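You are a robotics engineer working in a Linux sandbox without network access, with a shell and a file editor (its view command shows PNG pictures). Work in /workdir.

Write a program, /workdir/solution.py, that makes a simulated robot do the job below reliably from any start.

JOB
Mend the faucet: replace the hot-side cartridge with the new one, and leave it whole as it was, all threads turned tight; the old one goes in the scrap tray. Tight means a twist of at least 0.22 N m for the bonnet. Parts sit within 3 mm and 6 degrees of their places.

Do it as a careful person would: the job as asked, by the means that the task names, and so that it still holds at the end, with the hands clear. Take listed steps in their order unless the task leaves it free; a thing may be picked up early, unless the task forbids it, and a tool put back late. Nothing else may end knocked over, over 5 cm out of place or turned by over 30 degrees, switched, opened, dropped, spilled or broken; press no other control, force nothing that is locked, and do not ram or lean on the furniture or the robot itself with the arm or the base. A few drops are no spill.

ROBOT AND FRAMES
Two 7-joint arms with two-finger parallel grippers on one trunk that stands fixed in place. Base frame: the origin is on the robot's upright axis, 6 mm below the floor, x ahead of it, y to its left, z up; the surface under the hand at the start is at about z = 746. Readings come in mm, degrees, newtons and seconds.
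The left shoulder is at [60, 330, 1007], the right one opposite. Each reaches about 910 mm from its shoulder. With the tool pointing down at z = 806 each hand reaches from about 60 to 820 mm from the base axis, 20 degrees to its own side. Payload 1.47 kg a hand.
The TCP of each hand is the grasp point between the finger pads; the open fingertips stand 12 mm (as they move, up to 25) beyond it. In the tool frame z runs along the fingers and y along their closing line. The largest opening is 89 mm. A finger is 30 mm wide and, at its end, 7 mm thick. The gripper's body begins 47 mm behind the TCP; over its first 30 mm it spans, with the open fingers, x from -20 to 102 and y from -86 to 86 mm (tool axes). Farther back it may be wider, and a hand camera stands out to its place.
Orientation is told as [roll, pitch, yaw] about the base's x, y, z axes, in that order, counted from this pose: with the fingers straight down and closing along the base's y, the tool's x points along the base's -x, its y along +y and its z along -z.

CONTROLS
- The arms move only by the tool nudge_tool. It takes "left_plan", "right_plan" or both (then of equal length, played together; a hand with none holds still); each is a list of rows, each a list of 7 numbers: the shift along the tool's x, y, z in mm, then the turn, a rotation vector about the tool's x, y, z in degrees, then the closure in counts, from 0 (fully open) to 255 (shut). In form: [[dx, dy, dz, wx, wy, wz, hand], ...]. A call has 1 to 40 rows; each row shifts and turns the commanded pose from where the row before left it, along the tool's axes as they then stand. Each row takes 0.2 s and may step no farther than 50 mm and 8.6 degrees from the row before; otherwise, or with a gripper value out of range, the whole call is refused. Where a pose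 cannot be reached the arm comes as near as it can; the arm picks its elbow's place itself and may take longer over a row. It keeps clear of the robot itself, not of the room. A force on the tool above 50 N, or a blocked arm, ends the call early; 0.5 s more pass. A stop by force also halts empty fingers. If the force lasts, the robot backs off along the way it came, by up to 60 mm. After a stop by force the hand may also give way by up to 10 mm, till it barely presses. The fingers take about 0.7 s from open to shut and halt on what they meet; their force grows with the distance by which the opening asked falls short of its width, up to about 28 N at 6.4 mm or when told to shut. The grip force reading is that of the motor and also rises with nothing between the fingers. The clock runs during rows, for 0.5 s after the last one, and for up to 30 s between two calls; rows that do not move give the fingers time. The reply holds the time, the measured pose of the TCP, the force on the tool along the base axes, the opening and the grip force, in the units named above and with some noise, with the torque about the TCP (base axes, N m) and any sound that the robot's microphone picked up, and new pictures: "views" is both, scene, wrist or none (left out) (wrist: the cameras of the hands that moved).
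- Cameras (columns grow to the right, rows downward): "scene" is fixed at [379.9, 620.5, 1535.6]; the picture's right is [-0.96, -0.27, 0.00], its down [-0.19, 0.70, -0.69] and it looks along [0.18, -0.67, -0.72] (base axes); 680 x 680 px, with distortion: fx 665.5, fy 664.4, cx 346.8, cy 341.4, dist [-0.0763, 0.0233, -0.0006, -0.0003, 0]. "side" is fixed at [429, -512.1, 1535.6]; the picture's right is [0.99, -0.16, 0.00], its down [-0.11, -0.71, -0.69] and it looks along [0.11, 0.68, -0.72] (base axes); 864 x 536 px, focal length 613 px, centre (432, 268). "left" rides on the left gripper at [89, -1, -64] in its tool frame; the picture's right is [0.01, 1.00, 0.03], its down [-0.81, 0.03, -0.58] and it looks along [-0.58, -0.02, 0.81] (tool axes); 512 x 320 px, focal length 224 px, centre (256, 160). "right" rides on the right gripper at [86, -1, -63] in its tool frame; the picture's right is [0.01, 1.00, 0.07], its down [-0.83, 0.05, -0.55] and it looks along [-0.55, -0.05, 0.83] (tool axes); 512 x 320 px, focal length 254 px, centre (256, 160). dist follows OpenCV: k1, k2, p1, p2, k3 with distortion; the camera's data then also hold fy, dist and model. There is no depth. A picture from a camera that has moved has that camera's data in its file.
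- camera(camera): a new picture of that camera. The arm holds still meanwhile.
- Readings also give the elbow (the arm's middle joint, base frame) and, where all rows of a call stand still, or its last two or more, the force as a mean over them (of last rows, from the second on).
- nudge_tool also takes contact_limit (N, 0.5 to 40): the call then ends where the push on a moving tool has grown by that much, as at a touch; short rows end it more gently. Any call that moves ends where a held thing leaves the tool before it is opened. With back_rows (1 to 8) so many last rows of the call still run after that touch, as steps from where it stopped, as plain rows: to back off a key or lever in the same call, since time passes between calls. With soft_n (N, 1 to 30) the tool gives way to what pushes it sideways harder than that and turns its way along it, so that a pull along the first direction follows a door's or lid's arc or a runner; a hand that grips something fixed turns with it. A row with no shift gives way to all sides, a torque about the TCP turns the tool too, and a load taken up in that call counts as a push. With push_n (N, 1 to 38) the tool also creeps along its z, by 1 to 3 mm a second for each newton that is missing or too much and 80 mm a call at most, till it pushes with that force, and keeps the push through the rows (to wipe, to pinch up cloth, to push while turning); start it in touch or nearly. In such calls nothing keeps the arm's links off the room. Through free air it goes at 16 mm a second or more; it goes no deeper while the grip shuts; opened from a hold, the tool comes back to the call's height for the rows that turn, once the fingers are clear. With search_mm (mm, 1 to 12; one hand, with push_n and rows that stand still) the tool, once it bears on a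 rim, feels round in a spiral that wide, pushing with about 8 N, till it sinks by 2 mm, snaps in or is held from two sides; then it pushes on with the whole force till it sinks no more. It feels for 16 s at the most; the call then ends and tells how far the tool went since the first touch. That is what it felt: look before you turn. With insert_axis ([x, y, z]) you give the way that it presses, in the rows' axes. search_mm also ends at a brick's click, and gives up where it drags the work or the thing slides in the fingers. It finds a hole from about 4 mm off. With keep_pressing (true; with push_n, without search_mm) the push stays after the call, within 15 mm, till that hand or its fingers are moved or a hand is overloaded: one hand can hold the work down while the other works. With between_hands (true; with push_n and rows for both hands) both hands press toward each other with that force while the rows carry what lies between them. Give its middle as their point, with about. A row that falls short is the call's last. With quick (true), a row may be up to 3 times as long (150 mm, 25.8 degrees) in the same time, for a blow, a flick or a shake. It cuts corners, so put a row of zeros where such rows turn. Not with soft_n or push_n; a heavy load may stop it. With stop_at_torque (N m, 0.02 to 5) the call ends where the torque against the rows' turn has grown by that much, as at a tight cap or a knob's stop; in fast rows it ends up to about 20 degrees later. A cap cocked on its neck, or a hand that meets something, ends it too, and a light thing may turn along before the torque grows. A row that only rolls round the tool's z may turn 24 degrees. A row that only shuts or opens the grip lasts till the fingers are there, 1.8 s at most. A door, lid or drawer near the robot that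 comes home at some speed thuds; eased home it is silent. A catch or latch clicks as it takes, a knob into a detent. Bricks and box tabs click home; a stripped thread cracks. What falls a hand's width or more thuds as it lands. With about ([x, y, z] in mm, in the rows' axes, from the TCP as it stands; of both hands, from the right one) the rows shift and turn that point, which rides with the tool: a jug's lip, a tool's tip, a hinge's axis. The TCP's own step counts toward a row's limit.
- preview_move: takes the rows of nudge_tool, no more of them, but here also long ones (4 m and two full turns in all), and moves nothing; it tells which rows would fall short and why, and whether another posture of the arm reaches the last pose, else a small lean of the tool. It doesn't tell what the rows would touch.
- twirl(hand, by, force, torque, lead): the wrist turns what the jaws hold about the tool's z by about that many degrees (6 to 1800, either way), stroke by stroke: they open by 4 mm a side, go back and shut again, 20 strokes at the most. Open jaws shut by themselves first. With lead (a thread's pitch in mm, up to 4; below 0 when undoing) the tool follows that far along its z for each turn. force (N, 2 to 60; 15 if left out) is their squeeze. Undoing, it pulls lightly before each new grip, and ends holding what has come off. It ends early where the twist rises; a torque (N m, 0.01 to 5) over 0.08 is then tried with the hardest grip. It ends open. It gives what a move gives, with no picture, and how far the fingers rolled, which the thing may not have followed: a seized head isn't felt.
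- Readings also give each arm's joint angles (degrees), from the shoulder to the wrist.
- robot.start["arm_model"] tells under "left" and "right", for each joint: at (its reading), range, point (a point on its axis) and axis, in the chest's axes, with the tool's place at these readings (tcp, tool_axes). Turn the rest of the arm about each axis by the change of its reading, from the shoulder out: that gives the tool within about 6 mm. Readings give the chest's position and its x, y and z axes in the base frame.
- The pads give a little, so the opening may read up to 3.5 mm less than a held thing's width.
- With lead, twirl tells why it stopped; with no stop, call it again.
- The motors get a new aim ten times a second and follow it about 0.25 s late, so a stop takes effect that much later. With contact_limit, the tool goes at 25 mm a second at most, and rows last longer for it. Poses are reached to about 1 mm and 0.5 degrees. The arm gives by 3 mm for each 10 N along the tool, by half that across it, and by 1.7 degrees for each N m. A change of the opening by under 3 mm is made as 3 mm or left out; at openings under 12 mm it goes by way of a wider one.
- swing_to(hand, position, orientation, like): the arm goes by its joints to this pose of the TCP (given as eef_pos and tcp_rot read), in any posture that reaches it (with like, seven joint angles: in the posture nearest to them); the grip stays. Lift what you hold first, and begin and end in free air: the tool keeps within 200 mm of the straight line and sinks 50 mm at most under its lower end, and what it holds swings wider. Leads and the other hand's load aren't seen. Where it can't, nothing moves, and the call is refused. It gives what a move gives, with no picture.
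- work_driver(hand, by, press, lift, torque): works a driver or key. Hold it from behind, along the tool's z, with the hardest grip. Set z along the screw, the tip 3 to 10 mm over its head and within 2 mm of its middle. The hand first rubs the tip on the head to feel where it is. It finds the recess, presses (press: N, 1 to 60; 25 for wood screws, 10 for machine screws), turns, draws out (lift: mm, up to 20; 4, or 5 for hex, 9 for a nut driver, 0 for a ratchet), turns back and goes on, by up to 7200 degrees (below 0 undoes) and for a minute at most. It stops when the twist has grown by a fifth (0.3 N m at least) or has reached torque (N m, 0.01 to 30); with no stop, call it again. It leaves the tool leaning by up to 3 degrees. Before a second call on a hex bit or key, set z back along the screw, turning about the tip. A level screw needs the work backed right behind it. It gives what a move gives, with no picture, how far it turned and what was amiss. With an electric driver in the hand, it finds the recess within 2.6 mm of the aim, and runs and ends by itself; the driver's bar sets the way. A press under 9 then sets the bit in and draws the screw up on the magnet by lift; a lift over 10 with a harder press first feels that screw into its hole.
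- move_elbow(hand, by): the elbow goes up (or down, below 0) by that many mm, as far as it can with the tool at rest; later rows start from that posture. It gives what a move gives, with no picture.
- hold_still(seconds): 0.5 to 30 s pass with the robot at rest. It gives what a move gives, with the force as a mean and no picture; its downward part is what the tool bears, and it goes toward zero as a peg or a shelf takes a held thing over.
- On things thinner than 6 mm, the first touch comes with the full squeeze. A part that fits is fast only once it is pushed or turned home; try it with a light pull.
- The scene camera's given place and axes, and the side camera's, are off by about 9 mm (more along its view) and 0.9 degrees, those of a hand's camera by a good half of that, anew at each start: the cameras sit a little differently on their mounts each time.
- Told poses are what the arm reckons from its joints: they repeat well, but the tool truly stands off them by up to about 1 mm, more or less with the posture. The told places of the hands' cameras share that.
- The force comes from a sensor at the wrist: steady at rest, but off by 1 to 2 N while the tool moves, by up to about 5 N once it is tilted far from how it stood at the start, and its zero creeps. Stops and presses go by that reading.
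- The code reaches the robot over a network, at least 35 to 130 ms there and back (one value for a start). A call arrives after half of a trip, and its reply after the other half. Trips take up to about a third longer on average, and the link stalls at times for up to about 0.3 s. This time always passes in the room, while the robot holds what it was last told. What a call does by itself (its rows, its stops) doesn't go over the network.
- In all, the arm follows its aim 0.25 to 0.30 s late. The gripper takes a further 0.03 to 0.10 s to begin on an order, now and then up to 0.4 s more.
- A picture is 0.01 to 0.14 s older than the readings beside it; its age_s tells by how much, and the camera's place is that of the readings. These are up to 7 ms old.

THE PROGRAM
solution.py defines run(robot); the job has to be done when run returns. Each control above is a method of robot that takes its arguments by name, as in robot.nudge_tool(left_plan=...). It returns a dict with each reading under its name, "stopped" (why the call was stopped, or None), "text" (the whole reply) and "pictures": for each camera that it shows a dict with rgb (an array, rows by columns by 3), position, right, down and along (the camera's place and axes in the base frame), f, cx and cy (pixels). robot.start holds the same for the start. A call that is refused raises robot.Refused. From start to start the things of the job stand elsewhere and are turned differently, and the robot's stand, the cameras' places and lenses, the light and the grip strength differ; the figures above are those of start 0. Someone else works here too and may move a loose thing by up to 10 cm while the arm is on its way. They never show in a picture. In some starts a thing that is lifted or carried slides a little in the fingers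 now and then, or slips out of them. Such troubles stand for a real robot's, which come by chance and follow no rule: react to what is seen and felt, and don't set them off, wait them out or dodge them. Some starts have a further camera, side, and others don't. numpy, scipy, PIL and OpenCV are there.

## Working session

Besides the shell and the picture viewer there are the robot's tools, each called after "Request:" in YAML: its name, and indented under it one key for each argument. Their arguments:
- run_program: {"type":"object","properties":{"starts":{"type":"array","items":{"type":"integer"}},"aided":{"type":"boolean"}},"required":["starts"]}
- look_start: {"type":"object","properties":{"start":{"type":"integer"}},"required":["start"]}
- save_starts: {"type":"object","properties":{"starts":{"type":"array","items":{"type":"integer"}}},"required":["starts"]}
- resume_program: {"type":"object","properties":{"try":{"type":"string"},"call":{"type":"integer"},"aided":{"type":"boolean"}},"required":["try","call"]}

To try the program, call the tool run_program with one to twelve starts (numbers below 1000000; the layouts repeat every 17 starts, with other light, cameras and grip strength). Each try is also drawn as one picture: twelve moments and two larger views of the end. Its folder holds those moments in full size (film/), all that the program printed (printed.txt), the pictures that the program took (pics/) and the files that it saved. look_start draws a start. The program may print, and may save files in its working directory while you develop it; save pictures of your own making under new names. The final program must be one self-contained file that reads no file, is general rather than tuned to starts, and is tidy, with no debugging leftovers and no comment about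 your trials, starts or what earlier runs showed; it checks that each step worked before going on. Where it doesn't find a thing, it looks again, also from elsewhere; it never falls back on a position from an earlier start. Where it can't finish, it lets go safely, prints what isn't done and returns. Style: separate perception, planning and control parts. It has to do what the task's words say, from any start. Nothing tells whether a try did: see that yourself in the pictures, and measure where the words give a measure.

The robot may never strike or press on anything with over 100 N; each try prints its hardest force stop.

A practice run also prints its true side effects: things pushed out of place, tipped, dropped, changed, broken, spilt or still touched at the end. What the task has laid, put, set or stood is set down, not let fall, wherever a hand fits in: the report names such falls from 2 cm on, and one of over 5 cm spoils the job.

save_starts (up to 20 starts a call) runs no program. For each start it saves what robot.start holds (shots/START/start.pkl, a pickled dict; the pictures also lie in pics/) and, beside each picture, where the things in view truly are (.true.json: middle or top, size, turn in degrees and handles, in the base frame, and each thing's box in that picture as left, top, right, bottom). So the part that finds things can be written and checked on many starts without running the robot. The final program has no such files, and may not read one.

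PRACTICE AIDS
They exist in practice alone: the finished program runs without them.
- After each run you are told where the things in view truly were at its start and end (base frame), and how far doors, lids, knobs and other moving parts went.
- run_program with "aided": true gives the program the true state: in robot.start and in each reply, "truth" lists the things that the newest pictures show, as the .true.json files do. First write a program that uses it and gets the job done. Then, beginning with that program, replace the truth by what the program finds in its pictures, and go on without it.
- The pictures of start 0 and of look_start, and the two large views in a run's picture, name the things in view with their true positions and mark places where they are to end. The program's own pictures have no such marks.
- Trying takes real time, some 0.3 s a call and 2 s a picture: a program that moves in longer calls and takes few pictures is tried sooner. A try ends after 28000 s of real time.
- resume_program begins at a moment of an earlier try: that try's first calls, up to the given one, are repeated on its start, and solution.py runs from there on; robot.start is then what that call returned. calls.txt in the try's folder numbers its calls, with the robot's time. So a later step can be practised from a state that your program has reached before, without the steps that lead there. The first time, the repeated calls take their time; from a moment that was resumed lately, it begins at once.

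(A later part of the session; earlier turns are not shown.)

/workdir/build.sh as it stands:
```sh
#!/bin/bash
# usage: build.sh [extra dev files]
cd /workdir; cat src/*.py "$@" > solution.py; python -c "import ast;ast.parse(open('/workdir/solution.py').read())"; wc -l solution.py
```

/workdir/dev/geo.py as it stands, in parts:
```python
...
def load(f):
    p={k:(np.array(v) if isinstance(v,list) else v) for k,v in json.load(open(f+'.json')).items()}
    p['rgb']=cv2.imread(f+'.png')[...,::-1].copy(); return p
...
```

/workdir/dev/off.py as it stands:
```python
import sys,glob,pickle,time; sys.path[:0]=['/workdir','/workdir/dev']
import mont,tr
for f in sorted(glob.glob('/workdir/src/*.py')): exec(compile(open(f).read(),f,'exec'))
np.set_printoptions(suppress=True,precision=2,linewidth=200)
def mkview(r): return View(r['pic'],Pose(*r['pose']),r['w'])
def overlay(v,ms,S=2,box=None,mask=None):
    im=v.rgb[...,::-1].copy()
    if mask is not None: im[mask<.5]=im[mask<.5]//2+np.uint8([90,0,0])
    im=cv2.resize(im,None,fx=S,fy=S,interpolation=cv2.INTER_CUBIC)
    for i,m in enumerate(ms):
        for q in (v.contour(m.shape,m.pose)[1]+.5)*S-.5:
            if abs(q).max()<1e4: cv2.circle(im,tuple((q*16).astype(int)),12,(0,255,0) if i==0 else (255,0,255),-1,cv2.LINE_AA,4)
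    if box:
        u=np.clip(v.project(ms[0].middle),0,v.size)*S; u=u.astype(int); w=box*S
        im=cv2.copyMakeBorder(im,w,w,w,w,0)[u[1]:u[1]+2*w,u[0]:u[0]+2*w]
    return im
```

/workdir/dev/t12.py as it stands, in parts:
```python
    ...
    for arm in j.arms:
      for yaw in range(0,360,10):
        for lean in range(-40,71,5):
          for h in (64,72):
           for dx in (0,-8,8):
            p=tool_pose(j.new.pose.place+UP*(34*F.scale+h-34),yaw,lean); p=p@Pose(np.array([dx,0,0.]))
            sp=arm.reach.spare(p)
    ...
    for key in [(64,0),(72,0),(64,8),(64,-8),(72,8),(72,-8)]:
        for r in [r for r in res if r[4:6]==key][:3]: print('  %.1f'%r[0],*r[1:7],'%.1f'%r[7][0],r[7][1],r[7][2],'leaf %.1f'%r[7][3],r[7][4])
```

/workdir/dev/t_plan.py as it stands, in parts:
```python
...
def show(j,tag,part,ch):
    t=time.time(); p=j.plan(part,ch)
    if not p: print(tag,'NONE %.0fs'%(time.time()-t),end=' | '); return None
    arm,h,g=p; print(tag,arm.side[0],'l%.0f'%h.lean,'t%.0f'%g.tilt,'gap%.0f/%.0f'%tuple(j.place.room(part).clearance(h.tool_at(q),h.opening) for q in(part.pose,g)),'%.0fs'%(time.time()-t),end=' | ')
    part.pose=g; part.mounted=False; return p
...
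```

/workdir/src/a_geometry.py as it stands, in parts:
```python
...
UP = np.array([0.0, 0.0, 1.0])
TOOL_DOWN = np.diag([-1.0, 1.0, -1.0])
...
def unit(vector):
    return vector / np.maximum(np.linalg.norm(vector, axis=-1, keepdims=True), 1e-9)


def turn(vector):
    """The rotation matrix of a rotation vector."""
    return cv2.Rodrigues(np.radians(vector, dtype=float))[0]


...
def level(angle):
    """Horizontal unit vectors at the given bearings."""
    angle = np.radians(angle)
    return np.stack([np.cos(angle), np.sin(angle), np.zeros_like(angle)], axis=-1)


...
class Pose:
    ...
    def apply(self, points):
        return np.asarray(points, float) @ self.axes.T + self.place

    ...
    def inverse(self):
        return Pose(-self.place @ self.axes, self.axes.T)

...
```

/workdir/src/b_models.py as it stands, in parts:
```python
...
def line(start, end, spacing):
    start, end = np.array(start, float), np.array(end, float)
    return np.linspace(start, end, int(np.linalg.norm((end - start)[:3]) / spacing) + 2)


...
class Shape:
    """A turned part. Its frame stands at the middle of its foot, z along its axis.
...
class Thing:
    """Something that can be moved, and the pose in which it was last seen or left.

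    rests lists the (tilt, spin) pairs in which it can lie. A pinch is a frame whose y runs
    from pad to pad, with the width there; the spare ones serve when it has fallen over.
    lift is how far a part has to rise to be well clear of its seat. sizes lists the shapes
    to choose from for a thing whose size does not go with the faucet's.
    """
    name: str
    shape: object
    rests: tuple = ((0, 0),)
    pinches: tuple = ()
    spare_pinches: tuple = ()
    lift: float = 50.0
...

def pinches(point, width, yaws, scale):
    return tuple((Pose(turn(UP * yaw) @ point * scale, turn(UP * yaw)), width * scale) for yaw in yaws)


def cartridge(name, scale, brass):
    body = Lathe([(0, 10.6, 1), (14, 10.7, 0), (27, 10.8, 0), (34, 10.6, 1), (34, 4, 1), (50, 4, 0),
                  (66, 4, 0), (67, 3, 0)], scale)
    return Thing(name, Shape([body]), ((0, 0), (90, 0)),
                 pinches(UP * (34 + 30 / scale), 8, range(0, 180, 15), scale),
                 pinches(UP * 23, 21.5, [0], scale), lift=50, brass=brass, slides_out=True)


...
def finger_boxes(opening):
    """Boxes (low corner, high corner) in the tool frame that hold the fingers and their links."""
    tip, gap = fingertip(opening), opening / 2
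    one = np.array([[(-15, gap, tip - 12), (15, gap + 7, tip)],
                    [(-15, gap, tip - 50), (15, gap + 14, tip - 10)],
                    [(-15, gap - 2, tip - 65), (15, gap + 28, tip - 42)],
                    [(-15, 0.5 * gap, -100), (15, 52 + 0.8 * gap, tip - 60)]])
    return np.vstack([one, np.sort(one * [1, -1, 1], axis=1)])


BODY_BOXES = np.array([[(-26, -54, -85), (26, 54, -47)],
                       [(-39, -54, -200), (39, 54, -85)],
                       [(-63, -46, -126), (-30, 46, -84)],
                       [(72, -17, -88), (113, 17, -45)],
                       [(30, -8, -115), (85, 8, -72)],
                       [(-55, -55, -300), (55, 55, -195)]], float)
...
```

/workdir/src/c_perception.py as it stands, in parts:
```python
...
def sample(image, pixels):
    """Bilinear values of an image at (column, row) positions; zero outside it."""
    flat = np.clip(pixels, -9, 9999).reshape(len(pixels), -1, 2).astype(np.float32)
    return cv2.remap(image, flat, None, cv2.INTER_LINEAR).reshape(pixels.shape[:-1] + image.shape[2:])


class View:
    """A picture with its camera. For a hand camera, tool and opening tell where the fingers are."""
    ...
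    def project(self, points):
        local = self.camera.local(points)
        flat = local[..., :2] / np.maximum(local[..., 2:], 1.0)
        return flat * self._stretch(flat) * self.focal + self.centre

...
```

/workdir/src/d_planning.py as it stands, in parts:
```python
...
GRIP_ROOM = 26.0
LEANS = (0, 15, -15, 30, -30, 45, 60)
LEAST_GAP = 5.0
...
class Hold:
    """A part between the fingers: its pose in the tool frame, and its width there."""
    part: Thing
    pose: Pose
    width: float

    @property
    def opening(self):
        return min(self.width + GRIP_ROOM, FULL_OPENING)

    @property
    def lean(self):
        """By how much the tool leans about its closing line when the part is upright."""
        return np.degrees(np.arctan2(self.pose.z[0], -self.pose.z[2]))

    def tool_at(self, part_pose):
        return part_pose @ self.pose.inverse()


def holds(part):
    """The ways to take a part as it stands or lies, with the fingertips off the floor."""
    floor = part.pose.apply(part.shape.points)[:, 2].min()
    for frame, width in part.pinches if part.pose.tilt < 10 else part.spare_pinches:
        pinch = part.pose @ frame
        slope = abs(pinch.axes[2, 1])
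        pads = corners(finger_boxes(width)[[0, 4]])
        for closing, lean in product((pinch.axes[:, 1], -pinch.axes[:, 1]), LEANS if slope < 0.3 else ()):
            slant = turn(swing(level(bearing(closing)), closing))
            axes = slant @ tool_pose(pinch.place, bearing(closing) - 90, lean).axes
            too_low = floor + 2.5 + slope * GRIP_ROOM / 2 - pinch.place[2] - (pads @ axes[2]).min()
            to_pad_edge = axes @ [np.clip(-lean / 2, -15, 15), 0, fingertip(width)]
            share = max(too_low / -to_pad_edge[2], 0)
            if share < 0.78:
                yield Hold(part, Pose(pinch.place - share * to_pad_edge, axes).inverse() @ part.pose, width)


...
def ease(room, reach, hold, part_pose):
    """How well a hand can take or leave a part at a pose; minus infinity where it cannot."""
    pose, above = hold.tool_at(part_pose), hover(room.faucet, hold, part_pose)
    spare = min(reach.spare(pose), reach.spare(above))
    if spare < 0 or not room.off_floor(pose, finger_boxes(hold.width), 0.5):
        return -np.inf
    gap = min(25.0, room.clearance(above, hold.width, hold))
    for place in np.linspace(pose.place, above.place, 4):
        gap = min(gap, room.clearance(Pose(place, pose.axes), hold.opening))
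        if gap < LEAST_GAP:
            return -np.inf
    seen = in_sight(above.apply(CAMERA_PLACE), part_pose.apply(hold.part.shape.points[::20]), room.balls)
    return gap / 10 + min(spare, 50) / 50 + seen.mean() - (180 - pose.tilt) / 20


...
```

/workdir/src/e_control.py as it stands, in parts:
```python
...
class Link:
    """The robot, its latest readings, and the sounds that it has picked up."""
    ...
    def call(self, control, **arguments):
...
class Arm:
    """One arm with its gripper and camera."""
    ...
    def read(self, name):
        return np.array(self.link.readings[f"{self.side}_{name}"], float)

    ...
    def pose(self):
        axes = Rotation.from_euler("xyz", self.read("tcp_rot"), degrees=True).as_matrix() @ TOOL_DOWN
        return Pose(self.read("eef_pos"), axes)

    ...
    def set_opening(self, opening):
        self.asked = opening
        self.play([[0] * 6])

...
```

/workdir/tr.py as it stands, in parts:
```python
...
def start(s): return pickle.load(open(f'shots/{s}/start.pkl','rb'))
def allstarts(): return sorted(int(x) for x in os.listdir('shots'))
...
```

```bash
cd /workdir && cat mont.py tr.py | head -50; cat > dev/t_body.py <<'EOF'
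exec(open('/workdir/dev/off.py').read())
ims=[]
for s in (0,3,12,5):
    st=pickle.load(open(f'shots/{s}/start.pkl','rb'))
    for cam in ('scene','side'):
        if cam not in st['pictures']: continue
        v=View(st['pictures'][cam])
        for side in ('left','right'):
            axes = Rotation.from_euler("xyz", st[side+"_tcp_rot"], degrees=True).as_matrix() @ TOOL_DOWN
            P=Pose(np.array(st[side+'_eef_pos']),axes)
            S=3; im=cv2.resize(v.rgb[...,::-1].copy(),None,fx=S,fy=S,interpolation=cv2.INTER_CUBIC)
            u=v.project(P.apply([0,0,-80]))
            if not (np.all(u>20) and np.all(u<v.size-20)): continue
            u=(u*S).astype(int); w=75*S
            ims.append(cv2.copyMakeBorder(im,w,w,w,w,0)[u[1]:u[1]+2*w,u[0]:u[0]+2*w])
ims=ims[:12]
while len(ims)%4: ims.append(np.zeros_like(ims[0]))
cv2.imwrite('my/m.png',np.vstack([np.hstack(ims[i:i+4]) for i in range(0,len(ims),4)]))
EOF
python dev/t_body.py; ls my | head -50
```

```text
import sys,cv2,numpy as np
def mont(files,out,cols,w,labels=None):
    ims=[]
    for i,f in enumerate(files):
        im=cv2.imread(f) if isinstance(f,str) else f
        im=cv2.resize(im,(w,int(im.shape[0]*w/im.shape[1])),interpolation=cv2.INTER_AREA if w<im.shape[1] else cv2.INTER_CUBIC)
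        lab=labels[i] if labels else (f[-28:] if isinstance(f,str) else str(i))
        cv2.putText(im,str(lab),(3,14),0,0.45,(0,0,0),3);cv2.putText(im,str(lab),(3,14),0,0.45,(255,255,255),1)
        ims.append(im)
    h=max(i.shape[0] for i in ims)
    rows=(len(ims)+cols-1)//cols
    M=np.zeros((rows*h,cols*w,3),np.uint8)
    for i,im in enumerate(ims):
        r,c=divmod(i,cols);M[r*h:r*h+im.shape[0],c*w:c*w+w]=im
    cv2.imwrite(out,M)
if __name__=='__main__':
    mont(sys.argv[4:],sys.argv[1],int(sys.argv[2]),int(sys.argv[3]))
import json,glob,pickle,numpy as np,os
def truth(s):
    seen={}
    for f in sorted(glob.glob(f'shots/{s}/pics/*.true.json')):
        for t in json.load(open(f))['things']:
            t=dict(t); t.pop('box',None)
            seen[json.dumps(t)]=t
    out={}
    for t in seen.values():
        out.setdefault(t['name'],[]).append(t)
    return out
def start(s): return pickle.load(open(f'shots/{s}/start.pkl','rb'))
def allstarts(): return sorted(int(x) for x in os.listdir('shots'))
if __name__=='__main__':
  for s in sorted(allstarts(),key=lambda s:(s%17,s)):
    T=truth(s); d=start(s)
    g=lambda n,k='centre': [int(v) for v in T[n][0][k]] if n in T else None
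    print(s%17,s,'hot',g('hot cross handle'),g('hot cross handle','size')[0],'cold',g('cold cross handle')[:2],'new',g('new cartridge'),'tray',g('scrap dish','top'),'side' in d['pictures'],d['pictures']['scene']['position'].astype(int), int(d['pictures']['left']['f']),int(d['pictures']['right']['f']))
leaf.png
m.png
m2.png
scenes1.png
```

View /workdir/my/m.png

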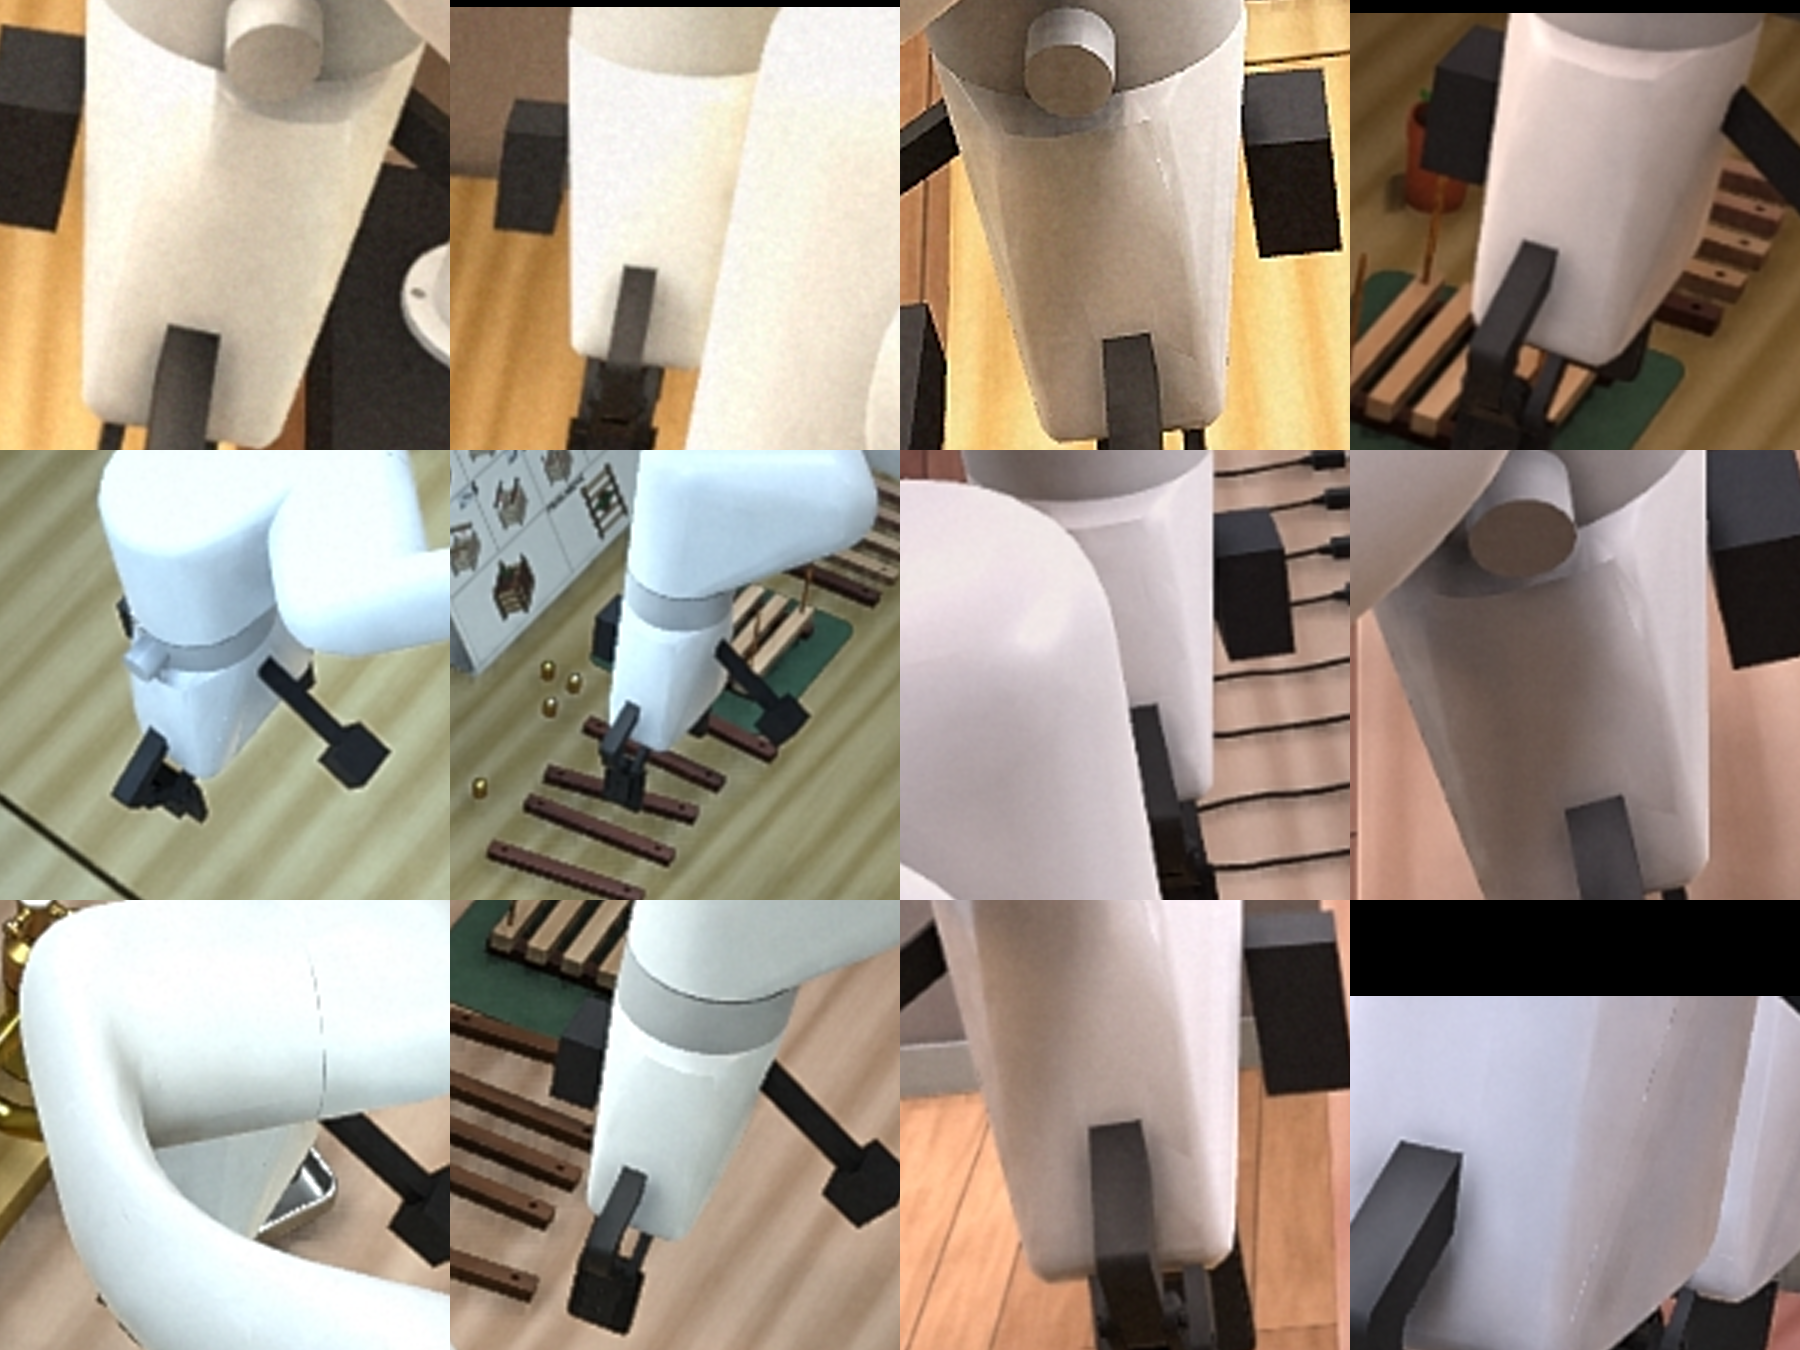

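```bash
cd /workdir && cat > dev/e7.py <<'EOF'

def run(robot):
    import pickle
    link=Link(robot); arm=Arm(link,'left'); v=View(robot.start['pictures']['scene'])
    r,d,a=v.camera.axes.T
    rec=[]
    for x in (a,-a,r,-r,unit(a+r),unit(a-r)):
        axes=np.c_[x,np.cross(d,x),d]; p=v.camera.place+430*a+80*d
        try: link.call('swing_to',hand='left',position=list(map(float,p)),orientation=list(map(float,Rotation.from_matrix(axes@TOOL_DOWN.T).as_euler('xyz',degrees=True))))
        except Trouble as e: print(e); continue
        for w in (88,26):
            arm.set_opening(w)
            pic=link.call('camera',camera='scene')['pictures']['scene']
            rec.append(dict(pic=pic,pose=(arm.pose.place,arm.pose.axes),w=arm.opening))
    pickle.dump(rec,open('rec.pkl','wb'))
EOF
./build.sh dev/e7.py
```

```text
1605 solution.py
```

Request:
run_program:
  starts: [0]
  aided: true

```text
start 0: the program ran to its end; ended at 36 s after 30 calls; force stops 0; side effects: none; picture: runs/016_start0/film.png
truly, at the start (base frame, mm): new cartridge middle [479.0, 150.0, 782.0], turned 15.0 degrees; bonnet middle [634.0, 226.0, 876.0], turned -137.0 degrees; hot cross handle middle [634.0, 226.0, 912.0], turned -87.0 degrees; bonnet middle [646.0, 14.0, 874.0], turned -87.0 degrees; cold cross handle middle [646.0, 14.0, 912.0], turned -87.0 degrees; scrap dish top [540.0, -120.0, 750.0], turned -70.0 degrees; scrap tray middle [540.0, -120.0, 758.0], turned -70.0 degrees
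truly, at the end (base frame, mm): new cartridge middle [479.0, 150.0, 782.0], turned 15.0 degrees; bonnet middle [634.0, 226.0, 876.0], turned -137.0 degrees; hot cross handle middle [634.0, 226.0, 912.0], turned -87.0 degrees; bonnet middle [646.0, 14.0, 874.0], turned -87.0 degrees; cold cross handle middle [646.0, 14.0, 912.0], turned -87.0 degrees; scrap dish top [540.0, -120.0, 750.0], turned -70.0 degrees; scrap tray middle [540.0, -120.0, 758.0], turned -70.0 degrees
```

```bash
cd /workdir && cat > dev/t_body.py <<'EOF'
exec(open('/workdir/dev/off.py').read())
rec=pickle.load(open('runs/016_start0/rec.pkl','rb')); print(len(rec))
ims=[]
for i in (0,1,5,7):
    r=rec[i]; v=View(r['pic']); P=Pose(*r['pose'])
    # rectify on the tool plane facing the camera
    k=1 if abs(P.axes[:,0]@v.camera.z)>.8 else 0
    S=2.5; a,z=np.meshgrid(np.arange(-120,120,1/S),np.arange(-240,50,1/S))
    pts=np.zeros(a.shape+(3,)); pts[...,k]=a; pts[...,2]=z
    im=sample(v.rgb,v.project(P.apply(pts)))[...,::-1].copy()
    for t in range(-120,120,20): cv2.line(im,(int((t+120)*S),0),(int((t+120)*S),9999),(0,255,0),1); cv2.putText(im,str(t),(int((t+120)*S),12),0,.4,(0,0,255))
    for t in range(-240,50,20): cv2.line(im,(0,int((t+240)*S)),(9999,int((t+240)*S)),(0,255,0),1); cv2.putText(im,str(t),(0,int((t+240)*S)),0,.4,(0,0,255))
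    ims.append(im); print(r['w'])
cv2.imwrite('my/m.png',np.vstack([np.hstack(ims[:2]),np.hstack(ims[2:])]))
EOF
python dev/t_body.py
```

```text
12
88.8
25.9
25.7
26.4
```

View /workdir/my/m.png

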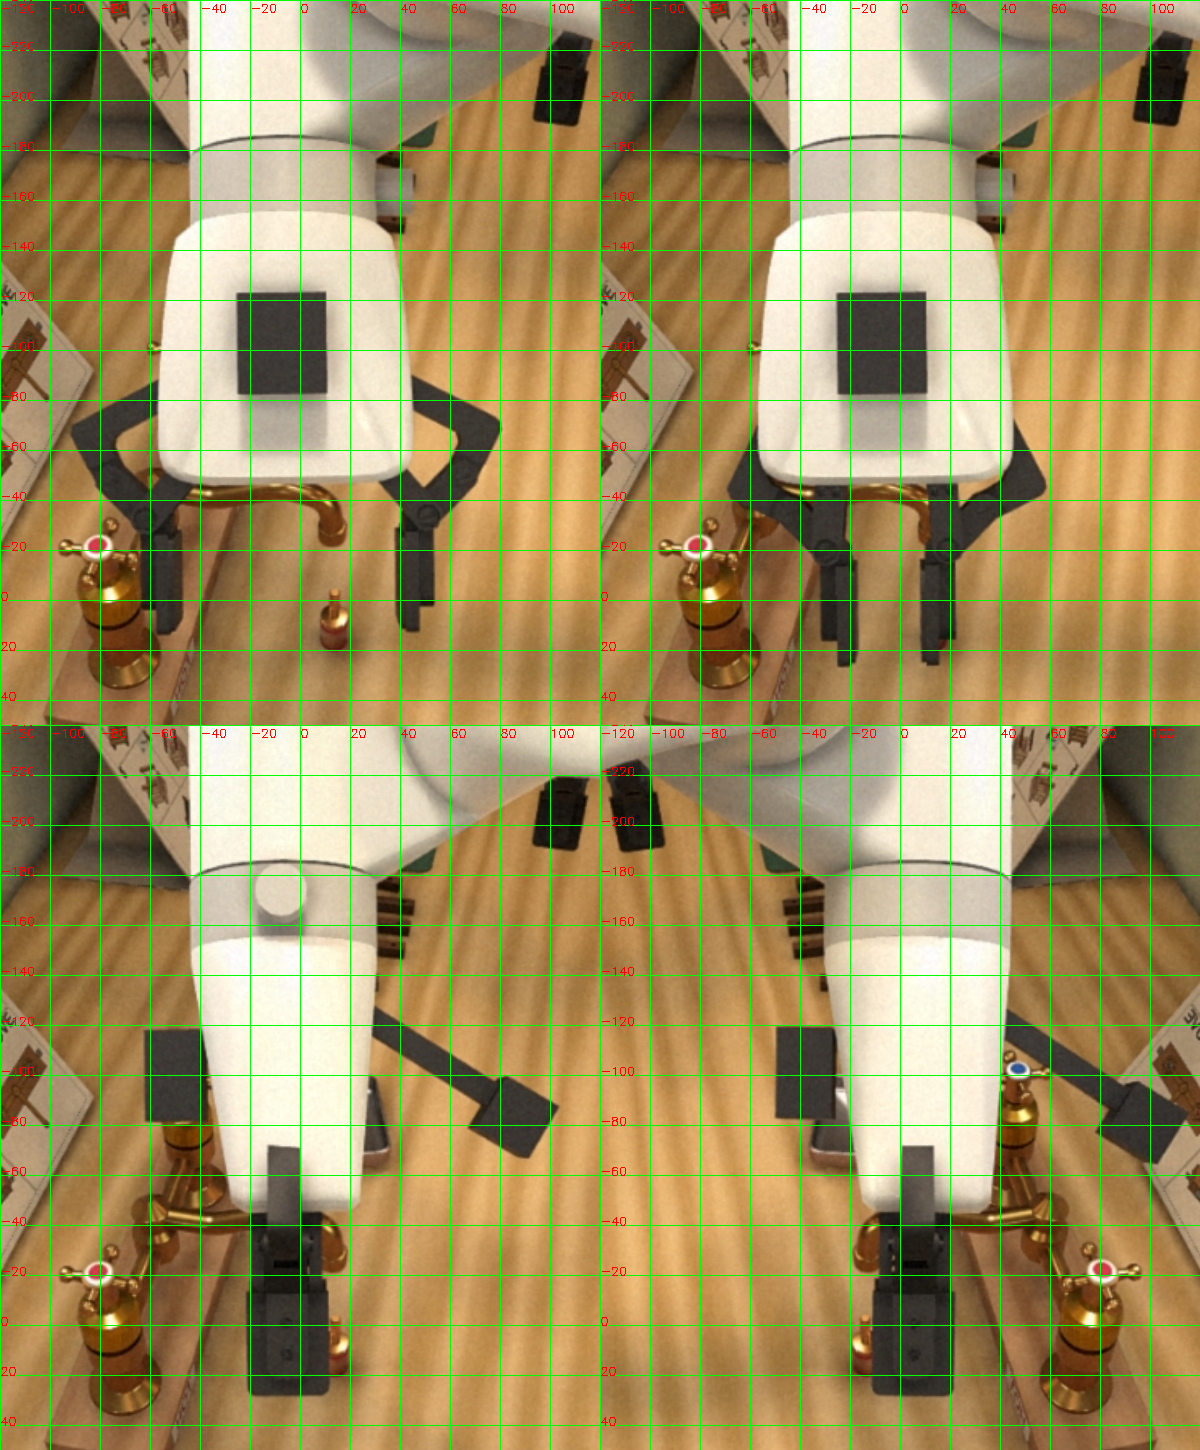

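```bash
cd /workdir && python - <<'EOF'
import re
def sub(f,a,b):
    s=open(f).read(); assert s.count(a)==1,(f,a,s.count(a)); open(f,'w').write(s.replace(a,b))
m='src/b_models.py'; p='src/d_planning.py'
sub(m,"""[(-15, 0.5 * gap, -100), (15, 52 + 0.8 * gap, tip - 60)]])""","""[(-8, 0.5 * gap, tip - 100), (8, 52 + 0.8 * gap, tip - 60)]])""")
sub(m,"""BODY_BOXES = np.array([[(-26, -54, -85), (26, 54, -47)],
                       [(-39, -54, -200), (39, 54, -85)],
                       [(-63, -46, -126), (-30, 46, -84)],
                       [(72, -17, -88), (113, 17, -45)],
                       [(30, -8, -115), (85, 8, -72)],""","""BODY_BOXES = np.array([[(-28, -52, -85), (28, 52, -47)],
                       [(-33, -52, -120), (33, 52, -85)],
                       [(-39, -53, -200), (39, 53, -120)],
                       [(-60, -46, -124), (-30, 46, -81)],
                       [(72, -17, -104), (113, 17, -55)],
                       [(30, -8, -130), (85, 8, -82)],""")
sub(m,"""    rests lists the (tilt, spin) pairs in which it can lie. A pinch is a frame whose y runs
    from pad to pad, with the width there; the spare ones serve when it has fallen over.
""","""    rests lists the (tilt, spin) pairs in which it can lie. A pinch is a frame whose y runs
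    from pad to pad, with the width there and a drawback; the spare ones serve after a fall.
""")
sub(m,"""def pinches(point, width, yaws, scale):
    return tuple((Pose(turn(UP * yaw) @ point * scale, turn(UP * yaw)), width * scale) for yaw in yaws)""",
"""def pinches(point, width, yaws, scale, drawback=0.0):
    return tuple((Pose(turn(UP * yaw) @ point * scale, turn(UP * yaw)), width * scale, drawback) for yaw in yaws)""")
sub(m,"""    return Thing(name, Shape([body]), ((0, 0), (90, 0)),
                 pinches(UP * (34 + 30 / scale), 8, range(0, 180, 15), scale),
                 pinches(UP * 23, 21.5, [0], scale), lift=50, brass=brass, slides_out=True)""",
"""    deep = pinches(UP * (34 + 30 / scale), 8, range(0, 180, 15), scale)
    shallow = pinches(UP * (67 + 9 / scale), 8, range(0, 180, 15), scale, drawback=1.5)
    return Thing(name, Shape([body]), ((0, 0), (90, 0)), deep + shallow, pinches(UP * 23, 21.5, [0], scale),
                 lift=50, brass=brass, slides_out=True)""")
sub(p,"LEANS = (0, 15, -15, 30, -30, 45, 60)","LEANS = (0, 8, -8, 16, -16, 24, -24, 32, -32, 45, 60)")
sub(p,"""    width: float

    @property
    def opening""","""    width: float
    drawback: float

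    @property
    def opening""")
sub(p,"for frame, width in part.pinches","for frame, width, drawback in part.pinches")
sub(p,"inverse() @ part.pose, width)","inverse() @ part.pose, width, drawback)")
sub(p,"- (180 - pose.tilt) / 20","- (180 - pose.tilt) / 20 - hold.drawback")
EOF
sed -i "s/'l%.0f'%h.lean,/'l%.0f'%h.lean+'*'*(h.drawback>0),/" dev/t_plan.py; python dev/t_plan.py
python - <<'EOF'
import tr,numpy as np
from scipy.spatial.transform import Rotation
P=[]
for s in tr.allstarts():
    d=tr.start(s)
    for side in('left','right'):
        A=Rotation.from_euler('xyz',d[side+'_tcp_rot'],degrees=True).as_matrix()@np.diag([-1,1,-1.])
        pic=d['pictures'][side]; P.append(np.r_[(pic['position']-np.array(d[side+'_eef_pos']))@A,np.degrees(np.arcsin(pic['along']@A))[:2],pic['f']])
P=np.array(P); print(P.min(0).round(1),P.max(0).round(1))
EOF
```

```text
0 H l l0 t0 gap31/33 1s | B l l0 t0 gap10/49 2s | O l l0 t0 gap21/30 2s | N NONE 2s | Np l l-24 t0 gap17/49 2s | N l l-0 t0 gap53/21 2s | [True, True]
1 H l l0 t0 gap32/28 1s | B l l0 t0 gap8/47 2s | O l l8 t0 gap21/27 2s | N l l0 t0 gap35/21 2s | [True, True]
2 H l l0 t0 gap29/40 1s | B l l0 t0 gap16/42 1s | O l l8 t0 gap19/25 2s | N NONE 1s | Np l l16* t0 gap9/57 1s | N l l0 t0 gap52/20 2s | [True, True]
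3 H l l0 t0 gap30/33 1s | B l l0 t0 gap12/28 1s | O l l0 t0 gap21/28 2s | N l l0 t0 gap42/21 2s | [True, True]
4 H l l0 t0 gap31/32 1s | B l l0 t0 gap12/28 1s | O l l16 t0 gap19/27 2s | N l l0 t0 gap51/21 2s | [True, True]
5 H l l0 t0 gap31/37 1s | B l l0 t0 gap12/37 1s | O l l8 t0 gap20/26 2s | N l l0 t0 gap25/21 2s | [True, True]
6 H l l0 t0 gap31/27 1s | B l l0 t0 gap10/39 1s | O l l-8 t0 gap20/16 2s | N l l0 t0 gap70/21 2s | [True, True]
7 H l l0 t0 gap29/41 1s | B l l0 t0 gap16/33 1s | O l l16 t0 gap18/28 2s | N l l0 t0 gap42/20 2s | [True, True]
8 H l l0 t0 gap29/32 1s | B l l0 t0 gap16/37 1s | O l l-16 t0 gap18/25 2s | N l l0 t0 gap35/20 2s | [True, True]
9 H l l0 t0 gap30/27 1s | B l l0 t0 gap13/31 1s | O l l-24 t0 gap17/8 7s | N l l0 t0 gap123/21 2s | [True, True]
10 H l l0 t0 gap31/40 1s | B l l0 t0 gap12/40 1s | O l l32 t0 gap17/32 2s | N l l0 t0 gap26/21 1s | [True, True]
11 H l l0 t0 gap30/45 1s | B l l0 t0 gap14/41 1s | O l l8 t0 gap20/26 2s | N l l0 t0 gap50/20 2s | [True, True]
12 H l l0 t0 gap31/46 1s | B l l0 t0 gap12/31 1s | O l l0 t0 gap21/16 2s | N NONE 1s | Np NONE 2s | N NONE 1s | [True, True]
13 H l l0 t0 gap30/37 1s | B l l0 t0 gap13/30 1s | O l l8 t0 gap20/25 2s | N l l0 t0 gap18/20 2s | [True, True]
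14 H l l0 t0 gap30/34 1s | B l l0 t0 gap13/40 1s | O l l16 t0 gap18/28 2s | N l l0 t0 gap18/21 2s | [True, True]
15 H l l0 t0 gap29/39 1s | B l l0 t0 gap15/25 1s | O l l16 t0 gap18/24 2s | N l l0 t0 gap78/20 2s | [True, True]
16 H l l0 t0 gap32/40 1s | B l l0 t0 gap9/28 2s | O l l0 t0 gap21/31 2s | N NONE 2s | Np l l-24 t0 gap23/41 3s | N l l-0 t0 gap53/21 3s | [True, True]
[ 83.6  -6.6 -65.  -35.9  -4.1 217.2] [ 96.    6.7 -58.2 -26.1   4.  272.1]
```

```bash
cd /workdir && sed -i 's/\[(72, -17, -104), (113, 17, -55)\]/[(70, -20, -104), (118, 20, -55)]/' src/b_models.py && sed -i 's/for h in (64,72)/for h in (64,77)/; s/for key in .*/for key in [(64,0),(77,0)]:/; s/for dx in (0,-8,8)/for dx in (0,)/; s/\[:3\]: print/[:8]: print/; s/range(0,360,10)/range(0,360,5)/; s/range(-40,71,5)/range(-40,41,2)/' dev/t12.py && python dev/t12.py
```

```text
12 scale 1.0412012293500235 new [ 70.52 -71.7    0.  ] leaf [137.39  37.1    0.  ] 1.0 -2.7524854002686823
  -0.7 left 280 -18 64 0 1 -0.7 11 [  25. -104.  168.] leaf 54.9 3
  -1.1 left 280 -20 64 0 5 -1.1 7 [  0. -69.  89.] leaf 54.8 3
  -1.5 right 60 -6 64 0 4 -1.5 9 [  0. -89. 168.] leaf 59.3 5
  -1.9 left 280 -22 64 0 10 -1.9 7 [  0. -63.  89.] leaf 54.6 3
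  -1.9 left 285 -22 64 0 16 -1.9 7 [  0. -74.  89.] leaf 56.7 3
  -2.0 left 275 -22 64 0 3 -2.0 11 [  25. -104.  168.] leaf 52.4 3
  -2.2 left 285 -20 64 0 11 -2.2 7 [  -0. -104.  100.] leaf 56.5 3
  -2.6 right 55 -6 64 0 5 -2.6 9 [  0. -79. 168.] leaf 59.5 5
  8.0 left 270 -26 77 0 1 8.0 8 [  0.   0. 121.] leaf 55.7 3
  6.3 left 275 -26 77 0 10 6.3 8 [  -0. -104.  127.] leaf 57.6 3
  5.9 left 270 -28 77 0 4 5.9 9 [  0.   0. 121.] leaf 55.3 3
  5.6 left 90 26 77 0 1 5.6 11 [  0.   0. 121.] leaf 55.7 7
  5.2 left 280 -28 77 0 21 5.2 8 [  -0. -104.  127.] leaf 59.8 3
  4.9 left 90 28 77 0 4 4.9 11 [  0.   0. 121.] leaf 55.3 7
  4.5 left 275 -28 77 0 13 4.5 9 [  0.   0. 121.] leaf 57.3 3
  4.4 left 275 -24 77 0 6 4.4 11 [  25. -104.  168.] leaf 57.9 3
2 scale 0.9604686356149272 new [ 69.9  -27.83   0.  ] leaf [ 139.28 -102.7     0.  ] 0.0 -1.7899106082460605
  12.6 right 155 4 64 0 4 12.6 9 [  0. -73. 155.] leaf 16.4 12
  12.3 right 160 4 64 0 5 12.3 9 [  0. -73. 155.] leaf 14.4 12
  11.5 right 150 4 64 0 2 11.5 3 [ -0. -96. 117.] leaf 19.1 12
  10.2 right 155 6 64 0 9 10.2 11 [  0.   0. 111.] leaf 20.0 12
  10.1 right 160 6 64 0 11 10.1 9 [  0. -73. 155.] leaf 18.1 12
  10.0 right 150 6 64 0 7 10.0 11 [  0.   0. 111.] leaf 22.7 12
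  10.0 right 145 4 64 0 1 10.0 3 [ -0. -96. 117.] leaf 22.6 12
  9.5 right 145 6 64 0 5 9.5 3 [ -0. -96. 117.] leaf 26.1 12
  11.8 left 125 10 77 0 1 11.8 3 [  0. -73. 155.] leaf 57.9 4
  11.5 right 160 4 77 0 4 11.5 3 [ 23. -96. 155.] leaf 20.3 12
  11.1 left 130 12 77 0 10 11.1 3 [ -0. -96. 114.] leaf 55.6 12
  11.1 right 130 12 77 0 4 11.1 3 [ -0. -96. 114.] leaf 55.6 12
  11.1 left 130 14 77 0 18 11.1 3 [  0. -73. 155.] leaf 57.7 4
  11.1 right 130 14 77 0 6 11.1 3 [  0. -73. 155.] leaf 57.7 4
  11.1 right 150 6 77 0 7 11.1 3 [ 23. -96. 155.] leaf 28.5 12
  11.1 right 150 4 77 0 2 11.1 3 [ 23. -96. 155.] leaf 25.0 12
```

```bash
cd /workdir && python - <<'EOF'
s=open('dev/t12.py').read()
s=s.replace("for dx in (0,)","for dx in (0,6,-6,12,-12,18,-18,24,-24)").replace("p=p@Pose(np.array([dx,0,0.]))","p=Pose(p.place,turn(level(float(yaw))*dx)@p.axes)")
s=s.replace("for key in [(64,0),(77,0)]:","for key in product((64,77),(0,6,12,18,24)):").replace("if r[4:6]==key][:8]","if (r[4],abs(r[5]))==key][:3]").replace("range(0,360,5)","range(0,360,15)").replace("range(-40,41,2)","range(-40,41,8)")
open('dev/t12.py','w').write(s)
EOF
python dev/t12.py
```

```text
12 scale 1.0412012293500235 new [ 70.52 -71.7    0.  ] leaf [137.39  37.1    0.  ] 1.0 -2.7524854002686823
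  -2.7 left 285 -24 64 0 20 -2.7 7 [  0. -69.  89.] leaf 56.9 3
  -4.1 left 285 -16 64 0 1 -4.1 7 [  -0. -104.  100.] leaf 56.1 3
  -4.3 right 60 -8 64 0 11 -4.3 9 [  25. -104.  168.] leaf 59.3 5
  1.1 left 285 -24 64 -6 3 1.1 12 [-0. 53. 89.] leaf 50.7 3
  -3.2 left 285 -32 64 -6 20 -3.2 12 [-0. 69. 89.] leaf 51.2 3
  -4.1 right 75 0 64 -6 3 -4.1 9 [  0. -89. 168.] leaf 59.9 5
  -0.8 left 285 -32 64 -12 4 -0.8 12 [-0. 69. 89.] leaf 45.7 3
  -2.4 right 300 32 64 12 1 -2.4 8 [  -0. -104.  117.] leaf 46.1 11
  -2.5 right 315 16 64 12 1 -2.5 8 [  -0. -104.  117.] leaf 56.3 11
  1.6 right 120 -40 64 -18 6 1.6 8 [  -0. -104.  100.] leaf 6.2 12
  1.5 left 0 -8 64 -18 9 1.5 12 [  -0. -104.  117.] leaf 67.1 0
  -1.5 left 225 -16 64 18 2 -1.5 7 [  0.   0. 116.] leaf 16.2 12
  2.2 left 0 -8 64 -24 10 2.2 12 [ -0. -38.  89.] leaf 66.5 0
  -0.5 left 225 -24 64 24 5 -0.5 9 [  0.   0. 121.] leaf 5.4 12
  -1.5 right 120 -40 64 -24 23 -1.5 11 [  -0. -104.  127.] leaf 5.6 12
  1.7 left 270 -32 77 0 9 1.7 9 [  0.   0. 121.] leaf 54.5 3
  1.7 left 90 32 77 0 9 1.7 9 [  0.   0. 121.] leaf 54.5 7
  -2.3 left 285 -24 77 0 20 -2.3 7 [  -0. -104.  117.] leaf 62.7 3
  2.5 left 270 -24 77 6 19 2.5 11 [  15. -104.  168.] leaf 62.2 3
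  0.3 left 285 -24 77 -6 2 0.3 7 [  -0. -104.  124.] leaf 56.5 3
  -0.6 left 90 24 77 -6 19 -0.6 11 [  0.   0. 121.] leaf 62.2 7
  -0.9 left 285 -32 77 -12 4 -0.9 12 [-0. 58. 89.] leaf 51.5 3
  -1.4 right 345 -16 77 -12 0 -1.4 8 [  -0. -104.  127.] leaf 68.6 0
  -2.2 left 75 16 77 -12 17 -2.2 12 [  25. -104.  168.] leaf 65.3 4
  1.5 left 150 16 77 18 17 1.5 11 [  0.   0. 121.] leaf 38.6 12
  0.2 left 225 -16 77 18 2 0.2 7 [  0.   0. 121.] leaf 22.0 12
  0.2 left 0 -8 77 -18 9 0.2 9 [  25. -104.  168.] leaf 73.0 0
  6.4 left 0 -8 77 -24 10 6.4 12 [  -0. -104.  127.] leaf 72.3 0
  3.3 left 210 -8 77 24 17 3.3 8 [  0.   0. 121.] leaf 21.8 12
  1.6 left 225 -24 77 24 5 1.6 7 [  0.   0. 107.] leaf 11.2 12
2 scale 0.9604686356149272 new [ 69.9  -27.83   0.  ] leaf [ 139.28 -102.7     0.  ] 0.0 -1.7899106082460605
  7.1 right 150 8 64 0 12 7.1 11 [  0.   0. 111.] leaf 26.3 12
  7.1 right 165 8 64 0 19 7.1 11 [  0.   0. 111.] leaf 20.8 12
  6.8 right 105 -16 64 0 1 6.8 9 [ 23. -96. 155.] leaf 42.3 7
  7.3 right 150 0 64 -6 13 7.3 9 [  0. -73. 155.] leaf 15.7 12
  6.6 left 15 -8 64 -6 6 6.6 8 [  0.   0. 111.] leaf 58.5 4
  6.2 left 165 8 64 6 3 6.2 11 [  0.   0. 111.] leaf 18.0 12
  6.0 left 15 -8 64 -12 22 6.0 8 [  0.   0. 111.] leaf 59.4 4
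  5.8 left 165 8 64 12 8 5.8 11 [  0.   0. 111.] leaf 14.9 12
  5.0 left 135 16 64 12 12 5.0 11 [  0.   0. 111.] leaf 37.9 12
  9.0 left 135 16 64 18 3 9.0 11 [  0.   0. 111.] leaf 30.8 12
  6.2 left 210 -8 64 18 7 6.2 8 [ 0.  0. 94.] leaf 7.2 12
  6.0 left 165 8 64 18 12 6.0 11 [  0.   0. 111.] leaf 11.6 12
  6.8 left 165 8 64 24 15 6.8 11 [  0.   0. 111.] leaf 8.1 12
  5.9 left 30 8 64 -24 25 5.9 8 [ 0.  0. 90.] leaf 59.1 4
  5.8 left 135 24 64 24 23 5.8 11 [  0.   0. 111.] leaf 33.8 12
  10.4 right 150 8 77 0 11 10.4 3 [ -0. -96. 117.] leaf 32.1 12
  10.1 left 135 16 77 0 27 10.1 3 [  0. -73. 155.] leaf 57.5 12
  10.1 right 135 16 77 0 14 10.1 3 [  0. -73. 155.] leaf 57.5 12
  16.1 left 165 8 77 6 2 16.1 9 [  0. -73. 155.] leaf 23.8 12
  16.1 right 165 8 77 6 1 16.1 9 [  0. -73. 155.] leaf 23.8 12
  14.0 left 135 16 77 6 19 14.0 8 [  0.   0. 111.] leaf 50.7 12
  18.4 left 165 8 77 12 7 18.4 11 [  0.   0. 111.] leaf 20.8 12
  14.9 left 135 16 77 12 11 14.9 8 [  0.   0. 111.] leaf 43.8 12
  12.3 left 150 16 77 12 27 12.3 11 [  0.   0. 111.] leaf 36.7 12
  17.4 left 165 8 77 18 11 18.3 11 [  0.   0. 111.] leaf 17.4 12
  16.1 left 135 16 77 18 3 16.1 8 [  0.   0. 111.] leaf 36.7 12
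  14.4 left 195 0 77 18 13 14.4 8 [  0.   0. 107.] leaf 17.6 12
  16.2 left 150 16 77 24 22 16.2 11 [  0.   0. 111.] leaf 25.3 12
  13.9 left 165 8 77 24 15 18.5 11 [  0.   0. 111.] leaf 13.9 12
  13.0 left 195 0 77 24 28 13.0 11 [  0.   0. 111.] leaf 19.0 12
```

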